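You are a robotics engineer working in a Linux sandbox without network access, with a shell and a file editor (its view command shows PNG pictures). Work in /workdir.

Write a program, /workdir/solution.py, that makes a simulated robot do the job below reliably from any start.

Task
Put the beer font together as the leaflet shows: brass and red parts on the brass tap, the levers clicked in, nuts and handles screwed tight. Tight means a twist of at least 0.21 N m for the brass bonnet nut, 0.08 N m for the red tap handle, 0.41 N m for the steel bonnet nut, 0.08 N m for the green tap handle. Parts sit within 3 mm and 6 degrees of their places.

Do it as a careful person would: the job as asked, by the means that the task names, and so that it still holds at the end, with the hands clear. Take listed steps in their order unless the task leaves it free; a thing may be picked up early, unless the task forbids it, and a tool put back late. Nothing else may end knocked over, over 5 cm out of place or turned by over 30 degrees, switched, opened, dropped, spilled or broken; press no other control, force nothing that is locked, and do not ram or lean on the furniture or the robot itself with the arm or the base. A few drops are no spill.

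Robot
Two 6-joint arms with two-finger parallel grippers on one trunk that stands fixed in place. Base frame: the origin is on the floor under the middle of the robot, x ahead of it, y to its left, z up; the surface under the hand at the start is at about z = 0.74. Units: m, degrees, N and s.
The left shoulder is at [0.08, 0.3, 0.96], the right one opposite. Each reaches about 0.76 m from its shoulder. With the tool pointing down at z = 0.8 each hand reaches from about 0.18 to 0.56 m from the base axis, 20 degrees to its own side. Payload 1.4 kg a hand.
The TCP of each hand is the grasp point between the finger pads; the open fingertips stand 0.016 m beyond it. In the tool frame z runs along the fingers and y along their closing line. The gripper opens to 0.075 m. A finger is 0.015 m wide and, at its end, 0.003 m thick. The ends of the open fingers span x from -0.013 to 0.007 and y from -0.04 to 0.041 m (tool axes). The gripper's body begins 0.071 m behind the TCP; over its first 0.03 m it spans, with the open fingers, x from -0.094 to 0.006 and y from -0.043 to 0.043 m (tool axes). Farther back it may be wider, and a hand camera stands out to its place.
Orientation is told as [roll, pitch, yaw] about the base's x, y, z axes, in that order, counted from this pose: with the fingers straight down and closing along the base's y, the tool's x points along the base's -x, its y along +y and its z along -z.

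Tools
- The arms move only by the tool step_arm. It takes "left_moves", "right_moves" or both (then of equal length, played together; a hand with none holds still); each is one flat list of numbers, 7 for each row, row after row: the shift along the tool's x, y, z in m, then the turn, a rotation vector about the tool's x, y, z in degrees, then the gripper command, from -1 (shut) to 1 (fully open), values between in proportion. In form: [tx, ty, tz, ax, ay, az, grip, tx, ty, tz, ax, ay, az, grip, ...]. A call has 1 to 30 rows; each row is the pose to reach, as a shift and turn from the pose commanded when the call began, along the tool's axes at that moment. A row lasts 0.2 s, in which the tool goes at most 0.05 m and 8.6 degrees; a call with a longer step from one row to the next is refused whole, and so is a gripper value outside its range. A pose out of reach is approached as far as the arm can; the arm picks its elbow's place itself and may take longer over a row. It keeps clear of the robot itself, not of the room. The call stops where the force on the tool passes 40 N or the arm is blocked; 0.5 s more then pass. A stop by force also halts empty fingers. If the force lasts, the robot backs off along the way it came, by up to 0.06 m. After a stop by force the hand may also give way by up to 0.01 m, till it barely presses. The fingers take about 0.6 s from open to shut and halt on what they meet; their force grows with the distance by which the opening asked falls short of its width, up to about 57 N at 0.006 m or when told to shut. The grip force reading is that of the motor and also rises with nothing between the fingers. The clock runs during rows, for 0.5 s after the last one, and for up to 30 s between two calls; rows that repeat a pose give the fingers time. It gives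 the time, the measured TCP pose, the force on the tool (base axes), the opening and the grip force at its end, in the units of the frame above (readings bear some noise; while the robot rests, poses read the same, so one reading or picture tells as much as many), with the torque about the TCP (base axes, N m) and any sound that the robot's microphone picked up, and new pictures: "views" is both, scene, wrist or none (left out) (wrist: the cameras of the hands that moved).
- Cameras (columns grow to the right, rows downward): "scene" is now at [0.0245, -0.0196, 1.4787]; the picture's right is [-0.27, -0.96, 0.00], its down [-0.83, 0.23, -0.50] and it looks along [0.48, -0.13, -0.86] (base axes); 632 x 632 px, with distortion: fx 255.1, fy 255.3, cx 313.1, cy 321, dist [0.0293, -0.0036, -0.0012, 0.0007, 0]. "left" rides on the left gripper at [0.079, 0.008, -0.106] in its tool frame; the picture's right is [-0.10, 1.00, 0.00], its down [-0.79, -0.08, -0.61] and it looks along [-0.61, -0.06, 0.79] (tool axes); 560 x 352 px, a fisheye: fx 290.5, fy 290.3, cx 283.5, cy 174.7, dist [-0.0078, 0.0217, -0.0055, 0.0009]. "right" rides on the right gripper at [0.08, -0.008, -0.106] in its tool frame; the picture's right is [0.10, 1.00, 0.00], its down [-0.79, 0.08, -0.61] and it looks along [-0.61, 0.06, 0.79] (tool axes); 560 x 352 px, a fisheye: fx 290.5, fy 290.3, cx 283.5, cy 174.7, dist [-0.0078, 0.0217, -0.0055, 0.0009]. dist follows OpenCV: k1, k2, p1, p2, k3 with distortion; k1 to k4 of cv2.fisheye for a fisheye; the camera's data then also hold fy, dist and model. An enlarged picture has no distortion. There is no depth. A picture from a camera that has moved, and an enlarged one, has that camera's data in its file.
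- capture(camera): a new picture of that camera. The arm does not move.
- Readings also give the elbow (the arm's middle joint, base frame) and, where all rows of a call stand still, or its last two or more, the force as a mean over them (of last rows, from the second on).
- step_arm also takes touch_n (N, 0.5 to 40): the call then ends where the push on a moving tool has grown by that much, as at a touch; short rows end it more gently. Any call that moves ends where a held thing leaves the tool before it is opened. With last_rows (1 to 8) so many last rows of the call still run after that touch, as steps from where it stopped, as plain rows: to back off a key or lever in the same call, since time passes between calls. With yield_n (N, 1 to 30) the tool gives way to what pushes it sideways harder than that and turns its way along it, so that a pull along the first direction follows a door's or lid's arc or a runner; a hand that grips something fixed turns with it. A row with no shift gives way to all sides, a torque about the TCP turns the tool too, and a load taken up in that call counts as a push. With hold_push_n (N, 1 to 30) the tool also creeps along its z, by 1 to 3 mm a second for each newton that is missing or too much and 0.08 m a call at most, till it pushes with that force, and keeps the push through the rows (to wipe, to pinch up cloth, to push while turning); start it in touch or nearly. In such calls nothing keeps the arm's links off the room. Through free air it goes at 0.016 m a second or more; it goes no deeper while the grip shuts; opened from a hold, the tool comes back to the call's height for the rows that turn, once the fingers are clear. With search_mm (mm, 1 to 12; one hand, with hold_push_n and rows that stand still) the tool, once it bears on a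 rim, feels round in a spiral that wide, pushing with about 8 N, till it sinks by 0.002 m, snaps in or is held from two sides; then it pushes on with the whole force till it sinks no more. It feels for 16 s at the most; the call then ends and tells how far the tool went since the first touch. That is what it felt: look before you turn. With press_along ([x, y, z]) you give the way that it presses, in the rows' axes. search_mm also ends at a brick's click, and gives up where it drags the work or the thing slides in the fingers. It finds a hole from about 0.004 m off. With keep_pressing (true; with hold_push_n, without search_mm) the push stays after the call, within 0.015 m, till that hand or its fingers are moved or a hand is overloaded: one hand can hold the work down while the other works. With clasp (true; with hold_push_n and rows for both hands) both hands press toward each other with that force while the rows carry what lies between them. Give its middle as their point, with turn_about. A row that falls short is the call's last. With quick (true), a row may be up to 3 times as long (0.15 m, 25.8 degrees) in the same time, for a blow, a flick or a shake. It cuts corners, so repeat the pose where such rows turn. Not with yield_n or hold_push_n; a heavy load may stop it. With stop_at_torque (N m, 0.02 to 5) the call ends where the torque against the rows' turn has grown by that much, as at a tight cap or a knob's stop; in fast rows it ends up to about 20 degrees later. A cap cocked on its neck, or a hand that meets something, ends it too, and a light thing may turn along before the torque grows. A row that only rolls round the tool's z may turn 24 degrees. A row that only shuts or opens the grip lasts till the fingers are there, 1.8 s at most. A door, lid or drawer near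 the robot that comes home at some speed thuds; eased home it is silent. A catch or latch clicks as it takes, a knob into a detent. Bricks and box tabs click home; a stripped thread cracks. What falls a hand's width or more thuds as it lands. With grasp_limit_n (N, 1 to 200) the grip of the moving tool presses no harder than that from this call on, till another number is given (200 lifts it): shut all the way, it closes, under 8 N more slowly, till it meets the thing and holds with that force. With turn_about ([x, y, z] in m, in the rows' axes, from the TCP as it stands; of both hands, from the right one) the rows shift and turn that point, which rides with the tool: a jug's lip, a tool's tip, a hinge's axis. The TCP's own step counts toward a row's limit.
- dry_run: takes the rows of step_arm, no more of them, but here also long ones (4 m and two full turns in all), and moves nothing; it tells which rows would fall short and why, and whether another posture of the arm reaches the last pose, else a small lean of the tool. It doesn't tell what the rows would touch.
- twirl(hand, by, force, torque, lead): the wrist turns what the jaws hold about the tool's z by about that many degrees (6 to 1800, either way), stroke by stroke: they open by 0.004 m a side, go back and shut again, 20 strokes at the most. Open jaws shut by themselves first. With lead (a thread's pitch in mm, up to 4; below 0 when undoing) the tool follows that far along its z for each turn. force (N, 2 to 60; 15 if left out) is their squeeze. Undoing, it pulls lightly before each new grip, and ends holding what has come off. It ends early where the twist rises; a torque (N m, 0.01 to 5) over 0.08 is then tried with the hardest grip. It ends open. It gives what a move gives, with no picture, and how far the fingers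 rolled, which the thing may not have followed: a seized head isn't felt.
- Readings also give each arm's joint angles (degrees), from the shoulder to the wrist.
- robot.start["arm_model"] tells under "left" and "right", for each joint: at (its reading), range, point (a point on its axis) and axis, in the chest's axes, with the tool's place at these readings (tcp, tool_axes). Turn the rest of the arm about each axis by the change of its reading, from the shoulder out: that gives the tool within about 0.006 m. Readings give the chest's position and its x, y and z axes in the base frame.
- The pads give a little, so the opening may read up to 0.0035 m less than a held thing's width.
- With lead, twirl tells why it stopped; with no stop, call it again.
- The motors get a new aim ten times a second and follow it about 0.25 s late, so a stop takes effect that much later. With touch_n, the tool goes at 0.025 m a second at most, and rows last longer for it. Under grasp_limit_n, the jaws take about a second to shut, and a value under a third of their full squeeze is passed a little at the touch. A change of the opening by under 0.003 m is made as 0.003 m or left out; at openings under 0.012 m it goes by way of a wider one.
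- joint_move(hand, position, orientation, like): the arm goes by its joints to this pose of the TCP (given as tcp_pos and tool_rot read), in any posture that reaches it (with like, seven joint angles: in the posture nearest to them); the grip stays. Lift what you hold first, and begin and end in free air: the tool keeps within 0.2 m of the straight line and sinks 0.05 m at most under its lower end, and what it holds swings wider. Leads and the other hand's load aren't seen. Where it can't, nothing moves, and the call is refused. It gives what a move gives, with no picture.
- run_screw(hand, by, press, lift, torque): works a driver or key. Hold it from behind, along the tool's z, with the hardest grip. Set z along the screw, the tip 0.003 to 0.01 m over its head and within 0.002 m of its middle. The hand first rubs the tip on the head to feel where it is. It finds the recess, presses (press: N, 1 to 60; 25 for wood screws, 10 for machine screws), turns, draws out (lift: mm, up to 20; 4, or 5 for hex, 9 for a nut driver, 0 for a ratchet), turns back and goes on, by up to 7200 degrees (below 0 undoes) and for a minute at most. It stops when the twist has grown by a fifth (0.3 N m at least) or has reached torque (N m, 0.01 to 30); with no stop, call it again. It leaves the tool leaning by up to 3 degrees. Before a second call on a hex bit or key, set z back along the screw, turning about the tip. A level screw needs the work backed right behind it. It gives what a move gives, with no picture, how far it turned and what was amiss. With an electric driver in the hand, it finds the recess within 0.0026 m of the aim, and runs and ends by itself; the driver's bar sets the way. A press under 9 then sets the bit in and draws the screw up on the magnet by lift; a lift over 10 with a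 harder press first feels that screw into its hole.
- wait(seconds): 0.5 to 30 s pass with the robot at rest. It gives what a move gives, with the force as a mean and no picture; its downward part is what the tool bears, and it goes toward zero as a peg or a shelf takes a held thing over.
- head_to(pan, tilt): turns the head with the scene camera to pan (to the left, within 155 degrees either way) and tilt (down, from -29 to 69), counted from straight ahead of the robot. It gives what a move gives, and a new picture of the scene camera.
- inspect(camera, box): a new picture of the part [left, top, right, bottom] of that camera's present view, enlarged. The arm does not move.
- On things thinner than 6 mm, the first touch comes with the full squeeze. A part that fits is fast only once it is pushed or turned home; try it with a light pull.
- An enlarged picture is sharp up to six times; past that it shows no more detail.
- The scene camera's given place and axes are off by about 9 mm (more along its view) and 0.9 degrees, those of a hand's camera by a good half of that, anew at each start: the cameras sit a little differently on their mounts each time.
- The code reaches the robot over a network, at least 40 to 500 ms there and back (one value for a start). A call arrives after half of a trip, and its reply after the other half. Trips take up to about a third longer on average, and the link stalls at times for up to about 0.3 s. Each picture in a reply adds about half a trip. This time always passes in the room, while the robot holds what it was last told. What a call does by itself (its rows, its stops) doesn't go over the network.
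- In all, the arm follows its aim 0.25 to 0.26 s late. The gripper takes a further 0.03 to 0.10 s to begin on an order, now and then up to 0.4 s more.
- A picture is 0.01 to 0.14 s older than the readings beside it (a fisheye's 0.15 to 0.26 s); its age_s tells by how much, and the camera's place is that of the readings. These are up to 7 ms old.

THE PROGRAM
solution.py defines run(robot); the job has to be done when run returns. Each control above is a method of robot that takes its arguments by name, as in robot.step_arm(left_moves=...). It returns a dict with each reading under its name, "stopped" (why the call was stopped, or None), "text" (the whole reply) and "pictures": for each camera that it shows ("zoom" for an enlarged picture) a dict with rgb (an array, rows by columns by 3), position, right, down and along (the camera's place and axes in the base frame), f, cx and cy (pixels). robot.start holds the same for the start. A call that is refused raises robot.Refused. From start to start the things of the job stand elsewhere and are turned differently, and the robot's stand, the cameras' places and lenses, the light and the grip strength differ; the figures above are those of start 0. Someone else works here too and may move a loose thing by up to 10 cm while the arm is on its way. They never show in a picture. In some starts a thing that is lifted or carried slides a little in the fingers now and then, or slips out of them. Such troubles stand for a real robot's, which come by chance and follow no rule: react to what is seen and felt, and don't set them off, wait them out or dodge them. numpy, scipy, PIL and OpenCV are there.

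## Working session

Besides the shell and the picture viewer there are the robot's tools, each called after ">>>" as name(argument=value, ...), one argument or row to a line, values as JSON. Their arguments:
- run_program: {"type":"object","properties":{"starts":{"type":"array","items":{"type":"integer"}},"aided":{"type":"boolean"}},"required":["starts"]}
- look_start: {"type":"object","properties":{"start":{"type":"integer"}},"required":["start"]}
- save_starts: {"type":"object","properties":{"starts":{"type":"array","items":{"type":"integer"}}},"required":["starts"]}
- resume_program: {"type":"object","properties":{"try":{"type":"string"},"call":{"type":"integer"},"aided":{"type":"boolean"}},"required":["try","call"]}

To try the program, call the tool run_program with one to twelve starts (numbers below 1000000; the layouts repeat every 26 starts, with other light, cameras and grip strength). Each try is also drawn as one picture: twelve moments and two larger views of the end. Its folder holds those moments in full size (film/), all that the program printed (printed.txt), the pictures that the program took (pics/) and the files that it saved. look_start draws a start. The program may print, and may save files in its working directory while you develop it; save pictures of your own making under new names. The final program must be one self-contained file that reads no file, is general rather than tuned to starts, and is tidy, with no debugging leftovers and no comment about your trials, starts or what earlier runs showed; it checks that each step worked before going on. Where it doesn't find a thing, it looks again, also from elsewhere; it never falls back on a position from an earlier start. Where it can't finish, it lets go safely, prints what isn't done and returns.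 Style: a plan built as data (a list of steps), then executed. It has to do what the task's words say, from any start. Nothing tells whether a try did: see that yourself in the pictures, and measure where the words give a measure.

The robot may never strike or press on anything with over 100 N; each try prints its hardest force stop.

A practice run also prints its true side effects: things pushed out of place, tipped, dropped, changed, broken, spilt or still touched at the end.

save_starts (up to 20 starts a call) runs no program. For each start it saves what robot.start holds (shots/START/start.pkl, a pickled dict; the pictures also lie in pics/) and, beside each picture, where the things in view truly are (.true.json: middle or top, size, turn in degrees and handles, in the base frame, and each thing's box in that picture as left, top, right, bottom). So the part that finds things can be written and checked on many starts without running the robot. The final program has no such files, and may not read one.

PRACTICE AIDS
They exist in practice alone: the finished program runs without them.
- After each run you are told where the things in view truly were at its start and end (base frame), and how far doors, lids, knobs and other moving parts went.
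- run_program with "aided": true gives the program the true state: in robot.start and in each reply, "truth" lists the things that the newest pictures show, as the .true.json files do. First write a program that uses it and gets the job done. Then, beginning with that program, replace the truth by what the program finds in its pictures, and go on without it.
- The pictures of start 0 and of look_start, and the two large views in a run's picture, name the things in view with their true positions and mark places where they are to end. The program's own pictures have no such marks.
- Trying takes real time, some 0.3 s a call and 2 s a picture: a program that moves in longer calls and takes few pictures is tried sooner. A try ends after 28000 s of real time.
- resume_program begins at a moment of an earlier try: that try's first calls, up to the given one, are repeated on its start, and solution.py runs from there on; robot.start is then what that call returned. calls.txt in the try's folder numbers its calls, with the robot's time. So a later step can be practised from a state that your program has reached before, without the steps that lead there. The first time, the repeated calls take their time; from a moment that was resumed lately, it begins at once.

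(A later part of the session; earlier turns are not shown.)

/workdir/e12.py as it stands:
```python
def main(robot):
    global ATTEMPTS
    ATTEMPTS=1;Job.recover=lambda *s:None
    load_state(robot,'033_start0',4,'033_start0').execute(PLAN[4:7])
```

>>> run_program(
  starts=[1,2,3,4,5,6,7,9],
  aided=true,
)

```text
start 1: the program ran to its end; ended at 2019 s after 956 calls; force stops 0; side effects: none; picture: runs/037_start1/film.png
truly, at the start (base frame, m): white bearing ring middle [0.39, 0.185, 0.767], turned 90.0 degrees; brass collar middle [0.409, 0.293, 0.745], turned 42.0 degrees; red beer badge middle [0.612, 0.101, 0.797], turned -109.0 degrees; white bearing ring middle [0.449, -0.424, 0.767], turned 88.0 degrees; steel collar middle [0.341, -0.492, 0.745], turned 50.0 degrees; green beer badge middle [0.537, -0.492, 0.797], turned -96.0 degrees; brass tap lever middle [0.337, 0.189, 0.746], turned 100.0 degrees; brass bonnet nut middle [0.356, 0.042, 0.749], turned 167.0 degrees; red tap handle middle [0.569, 0.267, 0.752], turned -168.0 degrees; steel tap lever middle [0.338, -0.343, 0.746], turned -163.0 degrees; steel bonnet nut middle [0.491, -0.308, 0.749], turned 99.0 degrees; green tap handle middle [0.445, -0.274, 0.752], turned 99.0 degrees; brass parts holder middle [0.39, 0.18, 0.757], turned -90.0 degrees; steel parts holder middle [0.449, -0.429, 0.757], turned -92.0 degrees; green badge holder middle [0.54, -0.462, 0.755], turned -96.0 degrees; leaflet middle [0.674, -0.435, 0.888], turned -90.0 degrees
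truly, at the end (base frame, m): white bearing ring middle [0.528, -0.028, 0.978], turned 108.0 degrees; brass collar middle [0.528, -0.028, 0.991], turned 82.0 degrees; red beer badge middle [0.612, -0.028, 1.017], turned -90.0 degrees; steel collar middle [0.528, -0.152, 0.991], turned 158.0 degrees; green beer badge middle [0.61, -0.152, 1.017], turned -90.0 degrees; brass tap lever middle [0.528, -0.028, 0.985], turned 165.0 degrees; brass bonnet nut middle [0.528, -0.028, 0.977], turned -148.0 degrees; red tap handle middle [0.528, -0.028, 1.044], turned 92.0 degrees; steel bonnet nut middle [0.528, -0.152, 0.977], turned 166.0 degrees; green tap handle middle [0.528, -0.152, 1.044], turned 157.0 degrees; folded teal t-shirt middle [0.257, 0.601, 0.79], turned -90.0 degrees; folded teal t-shirt middle [0.256, 0.596, 0.77], turned -89.0 degrees; folded teal t-shirt middle [0.261, 0.602, 0.75], turned -91.0 degrees; brush strip middle [0.344, -0.712, 0.826], turned -90.0 degrees; brush strip middle [0.344, -0.764, 0.826], turned -90.0 degrees; steel parts holder middle [0.449, -0.429, 0.757], turned -92.0 degrees
[249] PRINT fit the brass lever: it does not click in
[956] PRINT The beer font is put together.

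start 2: the program ran to its end; ended at 2692 s after 1214 calls; force stops 0; side effects: none; picture: runs/037_start2/film.png
truly, at the start (base frame, m): white bearing ring middle [0.396, 0.168, 0.767], turned 100.0 degrees; brass collar middle [0.348, -0.034, 0.745], turned 83.0 degrees; red beer badge middle [0.528, 0.065, 0.797], turned -64.0 degrees; white bearing ring middle [0.364, -0.397, 0.767], turned 80.0 degrees; steel collar middle [0.425, -0.572, 0.745], turned -14.0 degrees; green beer badge middle [0.502, -0.485, 0.797], turned -91.0 degrees; brass tap lever middle [0.361, -0.084, 0.746], turned 170.0 degrees; brass bonnet nut middle [0.559, 0.269, 0.749], turned 152.0 degrees; red tap handle middle [0.595, 0.209, 0.752], turned -174.0 degrees; steel tap lever middle [0.392, -0.025, 0.746], turned -158.0 degrees; steel bonnet nut middle [0.569, -0.314, 0.749], turned -27.0 degrees; green tap handle middle [0.322, -0.201, 0.751], turned 145.0 degrees; steel parts holder middle [0.363, -0.402, 0.757], turned -100.0 degrees; brass parts holder middle [0.396, 0.163, 0.757], turned -80.0 degrees; green badge holder middle [0.502, -0.455, 0.755], turned -91.0 degrees; red badge holder middle [0.515, 0.092, 0.755], turned -64.0 degrees
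truly, at the end (base frame, m): brass collar middle [0.528, -0.078, 0.991], turned 154.0 degrees; red beer badge middle [0.612, -0.078, 1.017], turned -90.0 degrees; steel collar middle [0.528, -0.202, 0.991], turned 126.0 degrees; green beer badge middle [0.612, -0.202, 1.017], turned -90.0 degrees; brass bonnet nut middle [0.528, -0.078, 0.977], turned 120.0 degrees; red tap handle middle [0.528, -0.078, 1.044], turned 105.0 degrees; steel bonnet nut middle [0.528, -0.202, 0.977], turned -58.0 degrees; green tap handle middle [0.528, -0.202, 1.044], turned 127.0 degrees; folded teal t-shirt middle [0.257, 0.551, 0.79], turned -90.0 degrees; folded teal t-shirt middle [0.256, 0.546, 0.77], turned -89.0 degrees; folded teal t-shirt middle [0.261, 0.552, 0.75], turned -91.0 degrees; brush strip middle [0.344, -0.762, 0.826], turned -90.0 degrees; steel parts holder middle [0.363, -0.402, 0.757], turned -100.0 degrees; brush strip middle [0.344, -0.814, 0.826], turned -90.0 degrees; green badge holder middle [0.502, -0.455, 0.755], turned -91.0 degrees; grey pot ring middle [0.175, -0.85, 0.757], turned 90.0 degrees
[278] PRINT fit the brass nut: the tap is not clearly in sight
[381] PRINT screw the brass nut: the tap is not clearly in sight
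[618] PRINT fit the steel lever: it is not clearly seen in the hand
[626] PRINT fit the steel lever: it is not clearly seen in the hand
[662] PRINT fit the steel lever: the tap is not clearly in sight
[669] PRINT fit the steel lever: the tap is not clearly in sight
[705] PRINT fit the steel lever: the tap is not clearly in sight
[796] PRINT fit the steel nut: the tap is not clearly in sight
[810] PRINT fit the steel nut: the tap is not clearly in sight
[834] PRINT fit the steel nut: it is not where it was seen
[880] PRINT fit the steel nut: the tap is not clearly in sight
[906] PRINT fit the steel nut: the tap is not clearly in sight
[991] PRINT screw the steel nut: the tap is not clearly in sight
[1214] PRINT The beer font is put together.

start 3: the program ran to its end; ended at 2338 s after 1118 calls; force stops 0; side effects: none; picture: runs/037_start3/film.png
truly, at the start (base frame, m): white bearing ring middle [0.366, 0.318, 0.767], turned 86.0 degrees; brass collar middle [0.527, 0.213, 0.745], turned -56.0 degrees; red beer badge middle [0.509, 0.31, 0.797], turned -75.0 degrees; white bearing ring middle [0.405, -0.282, 0.767], turned 97.0 degrees; steel collar middle [0.565, -0.226, 0.745], turned 109.0 degrees; green beer badge middle [0.526, -0.39, 0.797], turned -68.0 degrees; brass tap lever middle [0.574, 0.292, 0.746], turned -158.0 degrees; brass bonnet nut middle [0.407, 0.18, 0.749], turned 121.0 degrees; red tap handle middle [0.473, 0.176, 0.752], turned -68.0 degrees; steel tap lever middle [0.33, -0.193, 0.746], turned -61.0 degrees; steel bonnet nut middle [0.364, 0.115, 0.749], turned -164.0 degrees; green tap handle middle [0.438, -0.194, 0.752], turned 56.0 degrees; steel parts holder middle [0.406, -0.287, 0.757], turned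 -83.0 degrees; brass parts holder middle [0.365, 0.313, 0.757], turned -94.0 degrees; red badge holder middle [0.501, 0.339, 0.755], turned -75.0 degrees; green badge holder middle [0.515, -0.362, 0.755], turned -68.0 degrees
truly, at the end (base frame, m): white bearing ring middle [0.528, 0.072, 0.978], turned 152.0 degrees; brass collar middle [0.528, 0.072, 0.991], turned 24.0 degrees; red beer badge middle [0.612, 0.072, 1.017], turned -90.0 degrees; steel collar middle [0.527, -0.052, 0.991], turned -168.0 degrees; green beer badge middle [0.612, -0.052, 1.017], turned -90.0 degrees; brass tap lever middle [0.528, 0.072, 0.985], turned 123.0 degrees; brass bonnet nut middle [0.528, 0.072, 0.977], turned 145.0 degrees; red tap handle middle [0.528, 0.072, 1.044], turned -110.0 degrees; steel bonnet nut middle [0.528, -0.052, 0.977], turned -136.0 degrees; green tap handle middle [0.528, -0.052, 1.044], turned -132.0 degrees; brush strip middle [0.344, -0.612, 0.826], turned -90.0 degrees; brush strip middle [0.344, -0.664, 0.826], turned -90.0 degrees; folded teal t-shirt middle [0.257, 0.701, 0.79], turned -90.0 degrees; brush strip middle [0.344, -0.716, 0.826], turned -90.0 degrees; folded teal t-shirt middle [0.256, 0.696, 0.77], turned -89.0 degrees; grey pot ring middle [0.175, -0.7, 0.757], turned 90.0 degrees
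[349] PRINT fit the brass nut: it does not go on
[443] PRINT screw the brass nut: it is not seen in its place
[488] PRINT screw the brass nut: it is not seen in its place
[704] PRINT fit the steel lever: the tap is not clearly in sight
[818] PRINT fit the steel nut: the tap is not clearly in sight
[1118] PRINT The beer font is put together.

start 4: the program did not end by itself; ended at 129 s after 101 calls; force stops 0; side effects: none; picture: runs/037_start4/film.png
truly, at the start (base frame, m): white bearing ring middle [0.332, 0.292, 0.767], turned 94.0 degrees; brass collar middle [0.319, 0.408, 0.745], turned -15.0 degrees; red beer badge middle [0.432, 0.254, 0.797], turned -108.0 degrees; white bearing ring middle [0.364, -0.231, 0.767], turned 94.0 degrees; steel collar middle [0.533, -0.268, 0.745], turned -128.0 degrees; green beer badge middle [0.446, -0.258, 0.797], turned -87.0 degrees; brass tap lever middle [0.369, 0.119, 0.749], turned 158.0 degrees; brass bonnet nut middle [0.525, 0.306, 0.749], turned 77.0 degrees; red tap handle middle [0.302, 0.145, 0.752], turned 86.0 degrees; steel tap lever middle [0.326, -0.223, 0.755], turned 149.0 degrees; steel bonnet nut middle [0.302, -0.088, 0.749], turned -1.0 degrees; green tap handle middle [0.286, 0.006, 0.752], turned 143.0 degrees; red badge holder middle [0.442, 0.283, 0.755], turned -108.0 degrees; brass parts holder middle [0.333, 0.287, 0.757], turned -86.0 degrees; steel parts holder middle [0.365, -0.236, 0.757], turned -86.0 degrees; green badge holder middle [0.445, -0.228, 0.755], turned -87.0 degrees
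truly, at the end (base frame, m): white bearing ring middle [0.332, 0.292, 0.767], turned 94.0 degrees; brass collar middle [0.319, 0.408, 0.745], turned -15.0 degrees; red beer badge middle [0.432, 0.254, 0.797], turned -108.0 degrees; white bearing ring middle [0.364, -0.231, 0.767], turned 94.0 degrees; steel collar middle [0.533, -0.268, 0.745], turned -128.0 degrees; green beer badge middle [0.446, -0.258, 0.797], turned -87.0 degrees; brass tap lever middle [0.369, 0.119, 0.749], turned 158.0 degrees; brass bonnet nut middle [0.525, 0.306, 0.749], turned 77.0 degrees; red tap handle middle [0.302, 0.145, 0.752], turned 86.0 degrees; steel tap lever middle [0.326, -0.223, 0.755], turned 149.0 degrees; steel bonnet nut middle [0.302, -0.088, 0.749], turned -1.0 degrees; green tap handle middle [0.286, 0.006, 0.752], turned 143.0 degrees; brush strip middle [0.294, -0.612, 0.826], turned -90.0 degrees; brush strip middle [0.294, -0.664, 0.826], turned -90.0 degrees; brush strip middle [0.294, -0.716, 0.826], turned -90.0 degrees; folded teal t-shirt middle [0.207, 0.701, 0.79], turned -90.0 degrees

start 5: the program ran to its end; ended at 1977 s after 982 calls; force stops 0; side effects: none; picture: runs/037_start5/film.png
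truly, at the start (base frame, m): white bearing ring middle [0.41, 0.139, 0.767], turned 87.0 degrees; brass collar middle [0.522, 0.079, 0.745], turned -65.0 degrees; red beer badge middle [0.633, 0.131, 0.797], turned -55.0 degrees; white bearing ring middle [0.399, -0.421, 0.767], turned 91.0 degrees; steel collar middle [0.485, -0.497, 0.745], turned -80.0 degrees; green beer badge middle [0.574, -0.533, 0.797], turned -111.0 degrees; brass tap lever middle [0.363, -0.046, 0.745], turned 113.0 degrees; brass bonnet nut middle [0.446, -0.153, 0.749], turned -88.0 degrees; red tap handle middle [0.631, -0.001, 0.756], turned 21.0 degrees; steel tap lever middle [0.378, -0.32, 0.746], turned 178.0 degrees; steel bonnet nut middle [0.39, -0.114, 0.749], turned -136.0 degrees; green tap handle middle [0.458, -0.087, 0.765], turned 120.0 degrees; steel parts holder middle [0.4, -0.426, 0.757], turned -89.0 degrees; brass parts holder middle [0.41, 0.134, 0.757], turned -93.0 degrees; folded teal t-shirt middle [0.307, 0.551, 0.79], turned -90.0 degrees; folded teal t-shirt middle [0.306, 0.546, 0.77], turned -89.0 degrees
truly, at the end (base frame, m): white bearing ring middle [0.578, -0.078, 0.978], turned 116.0 degrees; brass collar middle [0.578, -0.078, 0.991], turned -64.0 degrees; red beer badge middle [0.662, -0.078, 1.017], turned -90.0 degrees; steel collar middle [0.578, -0.202, 0.991], turned 40.0 degrees; green beer badge middle [0.662, -0.202, 1.017], turned -90.0 degrees; brass tap lever middle [0.578, -0.078, 0.985], turned 151.0 degrees; brass bonnet nut middle [0.578, -0.078, 0.977], turned -105.0 degrees; red tap handle middle [0.578, -0.078, 1.044], turned 81.0 degrees; steel bonnet nut middle [0.578, -0.202, 0.977], turned -166.0 degrees; green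 tap handle middle [0.578, -0.202, 1.044], turned -154.0 degrees; folded teal t-shirt middle [0.307, 0.551, 0.79], turned -90.0 degrees; folded teal t-shirt middle [0.306, 0.546, 0.77], turned -89.0 degrees; folded teal t-shirt middle [0.311, 0.552, 0.75], turned -91.0 degrees; brush strip middle [0.394, -0.762, 0.826], turned -90.0 degrees; steel parts holder middle [0.399, -0.426, 0.757], turned -89.0 degrees; grey pot ring middle [0.225, -0.85, 0.757], turned 90.0 degrees
[155] PRINT fit the green badge: the tap is not clearly in sight
[982] PRINT The beer font is put together.

start 6: the program ran to its end; ended at 2470 s after 1261 calls; force stops 1, the hardest at 43 N; side effects: none; picture: runs/037_start6/film.png
truly, at the start (base frame, m): white bearing ring middle [0.49, 0.285, 0.767], turned 90.0 degrees; brass collar middle [0.489, 0.381, 0.745], turned 172.0 degrees; red beer badge middle [0.667, 0.287, 0.797], turned -97.0 degrees; white bearing ring middle [0.486, -0.293, 0.767], turned 78.0 degrees; steel collar middle [0.437, -0.172, 0.745], turned -134.0 degrees; green beer badge middle [0.592, -0.339, 0.797], turned -80.0 degrees; brass tap lever middle [0.423, 0.396, 0.746], turned 142.0 degrees; brass bonnet nut middle [0.477, 0.064, 0.749], turned -93.0 degrees; red tap handle middle [0.426, 0.231, 0.752], turned 151.0 degrees; steel tap lever middle [0.488, -0.348, 0.762], turned -135.0 degrees; steel bonnet nut middle [0.556, -0.437, 0.749], turned -179.0 degrees; green tap handle middle [0.605, -0.185, 0.752], turned -134.0 degrees; steel parts holder middle [0.485, -0.298, 0.757], turned -102.0 degrees; brass parts holder middle [0.49, 0.28, 0.757], turned -90.0 degrees; green badge holder middle [0.587, -0.309, 0.755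], turned -80.0 degrees; red badge holder middle [0.671, 0.316, 0.755], turned -97.0 degrees
truly, at the end (base frame, m): white bearing ring middle [0.628, 0.072, 0.978], turned 156.0 degrees; brass collar middle [0.628, 0.072, 0.991], turned 172.0 degrees; red beer badge middle [0.712, 0.072, 1.017], turned -90.0 degrees; steel collar middle [0.628, -0.052, 0.991], turned -55.0 degrees; green beer badge middle [0.71, -0.052, 1.017], turned -90.0 degrees; brass tap lever middle [0.628, 0.072, 0.985], turned 115.0 degrees; brass bonnet nut middle [0.628, 0.072, 0.977], turned -94.0 degrees; red tap handle middle [0.628, 0.072, 1.044], turned -150.0 degrees; steel tap lever middle [0.628, -0.052, 0.985], turned -173.0 degrees; steel bonnet nut middle [0.628, -0.052, 0.977], turned -120.0 degrees; green tap handle middle [0.628, -0.052, 1.044], turned -169.0 degrees; brush strip middle [0.444, -0.612, 0.826], turned -90.0 degrees; folded teal t-shirt middle [0.357, 0.701, 0.79], turned -90.0 degrees; grey pot ring middle [0.275, -0.7, 0.757], turned 90.0 degrees; brush strip middle [0.444, -0.664, 0.826], turned -90.0 degrees; folded teal t-shirt middle [0.356, 0.696, 0.77], turned -89.0 degrees
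[233] PRINT fit the brass lever: it does not click in
[252] PRINT fit the brass lever: the tap is not clearly in sight
[457] PRINT screw the brass nut: it is not seen in its place
[684] PRINT fit the steel lever: it is not where it was seen
[702] PRINT fit the steel lever: it is not where it was seen
[720] PRINT fit the steel lever: the arm did not get there: out of reach
[789] PRINT fit the steel lever: it does not click in
[815] PRINT fit the steel lever: it does not click in
[1261] PRINT The beer font is put together.

start 7: the program did not end by itself; ended at 386 s after 236 calls; force stops 0; side effects: none; picture: runs/037_start7/film.png
truly, at the start (base frame, m): white bearing ring middle [0.422, 0.198, 0.767], turned 93.0 degrees; brass collar middle [0.635, 0.204, 0.745], turned 107.0 degrees; red beer badge middle [0.53, 0.178, 0.797], turned -95.0 degrees; white bearing ring middle [0.431, -0.314, 0.767], turned 106.0 degrees; steel collar middle [0.589, -0.285, 0.745], turned 131.0 degrees; green beer badge middle [0.614, -0.48, 0.797], turned -87.0 degrees; brass tap lever middle [0.433, 0.077, 0.746], turned 123.0 degrees; brass bonnet nut middle [0.399, -0.105, 0.749], turned 16.0 degrees; red tap handle middle [0.56, 0.386, 0.752], turned 87.0 degrees; steel tap lever middle [0.492, -0.455, 0.746], turned 19.0 degrees; steel bonnet nut middle [0.512, 0.09, 0.749], turned 108.0 degrees; green tap handle middle [0.452, -0.135, 0.764], turned -36.0 degrees; steel parts holder middle [0.433, -0.319, 0.757], turned -74.0 degrees; brass parts holder middle [0.422, 0.193, 0.757], turned -87.0 degrees; red badge holder middle [0.533, 0.208, 0.755], turned -95.0 degrees; green badge holder middle [0.613, -0.45, 0.755], turned -87.0 degrees
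truly, at the end (base frame, m): white bearing ring middle [0.422, 0.198, 0.767], turned 93.0 degrees; brass collar middle [0.635, 0.204, 0.745], turned 107.0 degrees; red beer badge middle [0.66, -0.028, 1.017], turned -90.0 degrees; white bearing ring middle [0.431, -0.314, 0.767], turned 106.0 degrees; steel collar middle [0.589, -0.285, 0.745], turned 131.0 degrees; green beer badge middle [0.662, -0.152, 1.017], turned -91.0 degrees; brass tap lever middle [0.513, -0.307, 0.747], turned -148.0 degrees; brass bonnet nut middle [0.399, -0.105, 0.749], turned 16.0 degrees; red tap handle middle [0.56, 0.386, 0.752], turned 87.0 degrees; steel tap lever middle [0.492, -0.455, 0.746], turned 19.0 degrees; steel bonnet nut middle [0.512, 0.09, 0.749], turned 108.0 degrees; green tap handle middle [0.452, -0.135, 0.764], turned -36.0 degrees; folded teal t-shirt middle [0.307, 0.601, 0.79], turned -90.0 degrees; folded teal t-shirt middle [0.306, 0.596, 0.77], turned -89.0 degrees; folded teal t-shirt middle [0.311, 0.602, 0.75], turned -91.0 degrees; brush strip middle [0.394, -0.712, 0.826], turned -90.0 degrees
[221] PRINT fit the brass lever: the arm did not get there: stopped in row 6 (right hand): the held thing left
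[224] PRINT fit the brass lever: it slipped from the fingers

start 9: the program ran to its end; ended at 2635 s after 1287 calls; force stops 7, the hardest at 57 N; side effects: none; picture: runs/037_start9/film.png
truly, at the start (base frame, m): white bearing ring middle [0.389, 0.395, 0.767], turned 83.0 degrees; brass collar middle [0.462, 0.47, 0.745], turned 14.0 degrees; red beer badge middle [0.504, 0.308, 0.797], turned -86.0 degrees; white bearing ring middle [0.376, -0.176, 0.767], turned 87.0 degrees; steel collar middle [0.28, -0.244, 0.745], turned 58.0 degrees; green beer badge middle [0.495, -0.245, 0.797], turned -71.0 degrees; brass tap lever middle [0.351, 0.079, 0.746], turned 156.0 degrees; brass bonnet nut middle [0.445, 0.233, 0.749], turned -172.0 degrees; red tap handle middle [0.386, 0.206, 0.752], turned 75.0 degrees; steel tap lever middle [0.377, -0.328, 0.746], turned 177.0 degrees; steel bonnet nut middle [0.329, -0.062, 0.749], turned 172.0 degrees; green tap handle middle [0.309, 0.05, 0.752], turned -79.0 degrees; brass parts holder middle [0.389, 0.39, 0.757], turned -97.0 degrees; red badge holder middle [0.502, 0.338, 0.755], turned -86.0 degrees; green badge holder middle [0.485, -0.217, 0.755], turned -71.0 degrees; steel parts holder middle [0.376, -0.181, 0.757], turned -93.0 degrees
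truly, at the end (base frame, m): white bearing ring middle [0.478, 0.122, 0.978], turned 150.0 degrees; brass collar middle [0.478, 0.122, 0.991], turned 63.0 degrees; red beer badge middle [0.562, 0.122, 1.017], turned -90.0 degrees; steel collar middle [0.478, -0.002, 0.991], turned 128.0 degrees; green beer badge middle [0.562, -0.002, 1.017], turned -90.0 degrees; brass tap lever middle [0.478, 0.122, 0.985], turned -110.0 degrees; brass bonnet nut middle [0.478, 0.122, 0.977], turned -98.0 degrees; red tap handle middle [0.478, 0.122, 1.044], turned -146.0 degrees; steel tap lever middle [0.478, -0.002, 0.985], turned -164.0 degrees; steel bonnet nut middle [0.478, -0.002, 0.977], turned -146.0 degrees; green tap handle middle [0.478, -0.002, 1.044], turned -77.0 degrees; brush strip middle [0.294, -0.562, 0.826], turned -90.0 degrees; brush strip middle [0.294, -0.614, 0.826], turned -90.0 degrees; brush strip middle [0.294, -0.666, 0.826], turned -90.0 degrees; brush strip middle [0.294, -0.718, 0.826], turned -90.0 degrees; brush strip holder middle [0.3, -0.64, 0.757], turned -90.0 degrees
[361] PRINT screw the brass nut: it is not seen in its place
[573] PRINT screw the red handle: it is not seen in its place
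[613] PRINT screw the red handle: it is not seen in its place
[699] PRINT fit the steel lever: it does not click in
[703] PRINT fit the steel lever: the arm did not get there: out of reach
[725] PRINT fit the steel lever: the arm did not get there: stopped in row 10 (right hand): the force on the t
[787] PRINT fit the steel lever: it does not click in
[796] PRINT fit the steel lever: the arm did not get there: stopped in row 2 (right hand): the force on the to
[822] PRINT fit the steel lever: the fingers did not close on it
[893] PRINT fit the steel lever: it is not seen in its place
[946] PRINT fit the steel tap's ring: it is not clearly seen in the hand
[1136] PRINT fit the green handle: the arm did not get there: stopped in row 7 (right hand): the held thing le
[1138] PRINT fit the green handle: it slipped from the fingers
[1287] PRINT The beer font is put together.
```

```bash
cd /workdir; ls; wc -l src/*.py; ls -d */ | head -50; ls -d runs/* 2>/dev/null | tail -20; cat nt.sh; cat mk.sh; cat go.sh
```

```text
all.py
cal0.pkl
cal0.py
cal008.pkl
cal1.py
cal1_1.pkl
cal1_2.pkl
cal1_3.pkl
cal1_4.pkl
cal1_5.pkl
cal1_6.pkl
cal2.py
cals
dev.py
dev_old.py
devlib.py
e1.py
e10.py
e11.py
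e12.py
e13.py
e14.py
e2.py
e3.py
e4.py
e5.py
e6.py
e7.py
e8.py
e9.py
ed.py
geo.py
go.sh
kin.py
mk.sh
nt.sh
o1.txt
o2.txt
off.py
off2.py
ortho.py
over.py
p1.py
p2.py
p3.py
p4.py
p5.py
pics
runs
sh.py
sheet.py
shots
solution.py
src
src_bak4
src_bak5
start0
t1.py
t10.py
t11.py
t12.py
t13.py
t14.py
t15.py
t16.py
t17.py
t18.py
t19.py
t2.py
t20.py
t21.py
t22.py
t23.py
t24.py
t3.py
t30.py
t31.py
t32.py
t33.py
t34.py
t35.py
t36.py
t37.py
t38.py
t39.py
t4.py
t40.py
t41.py
t42.py
t43.py
t44.py
t45.py
t46.py
t47.py
t5.py
t6.py
t7.py
t8.py
t9.py
truecam.py
tune.py
yw.py
   257 src/a_core.py
   130 src/b_calib.py
   333 src/c_motion.py
   265 src/d_vision.py
    50 src/e_models.py
   258 src/f_scene.py
   277 src/g_plan.py
   596 src/h_job.py
  2166 total
cals/
pics/
runs/
shots/
src/
src_bak4/
src_bak5/
start0/
runs/027_start0
runs/028_start0
runs/028_start1
runs/029_start0
runs/030_start0
runs/031_start0
runs/032_start0
runs/033_start0
runs/033_start7
runs/034_start0
runs/035_start0
runs/036_start0
runs/037_start1
runs/037_start2
runs/037_start3
runs/037_start4
runs/037_start5
runs/037_start6
runs/037_start7
runs/037_start9
#!/bin/bash
# nt.sh RUN [lo hi] : notes without the small stuff
grep -v "fit register\|fit look_at\|fit refit\|fit height\|settle miss" runs/$1/notes.txt | awk -v lo=${2:-0} -v hi=${3:-99999} '{n=substr($1,2)+0} n>=lo&&n<=hi' | sed 's/  */ /g;s/\[ /[/g;s/ \]/]/g' | cut -c1-${W:-150}
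#!/bin/bash
cat src/[a-x]_*.py dev.py $1 > solution.py
#!/bin/bash
# go.sh RUN K FIXED [END] : build a resume experiment, print the call number
cat > e12.py <<X
def main(robot):
    global ATTEMPTS
    ${STRICT-ATTEMPTS=1;Job.recover=lambda *s:None}
    load_state(robot,'$1',$2,'$3').execute(PLAN[$2:$4])
X
./mk.sh e12.py; python3 -c "import ast,pickle;ast.parse(open('solution.py').read());print('call',pickle.load(open('runs/$1/state$2.pkl','rb'))['n'])"
```

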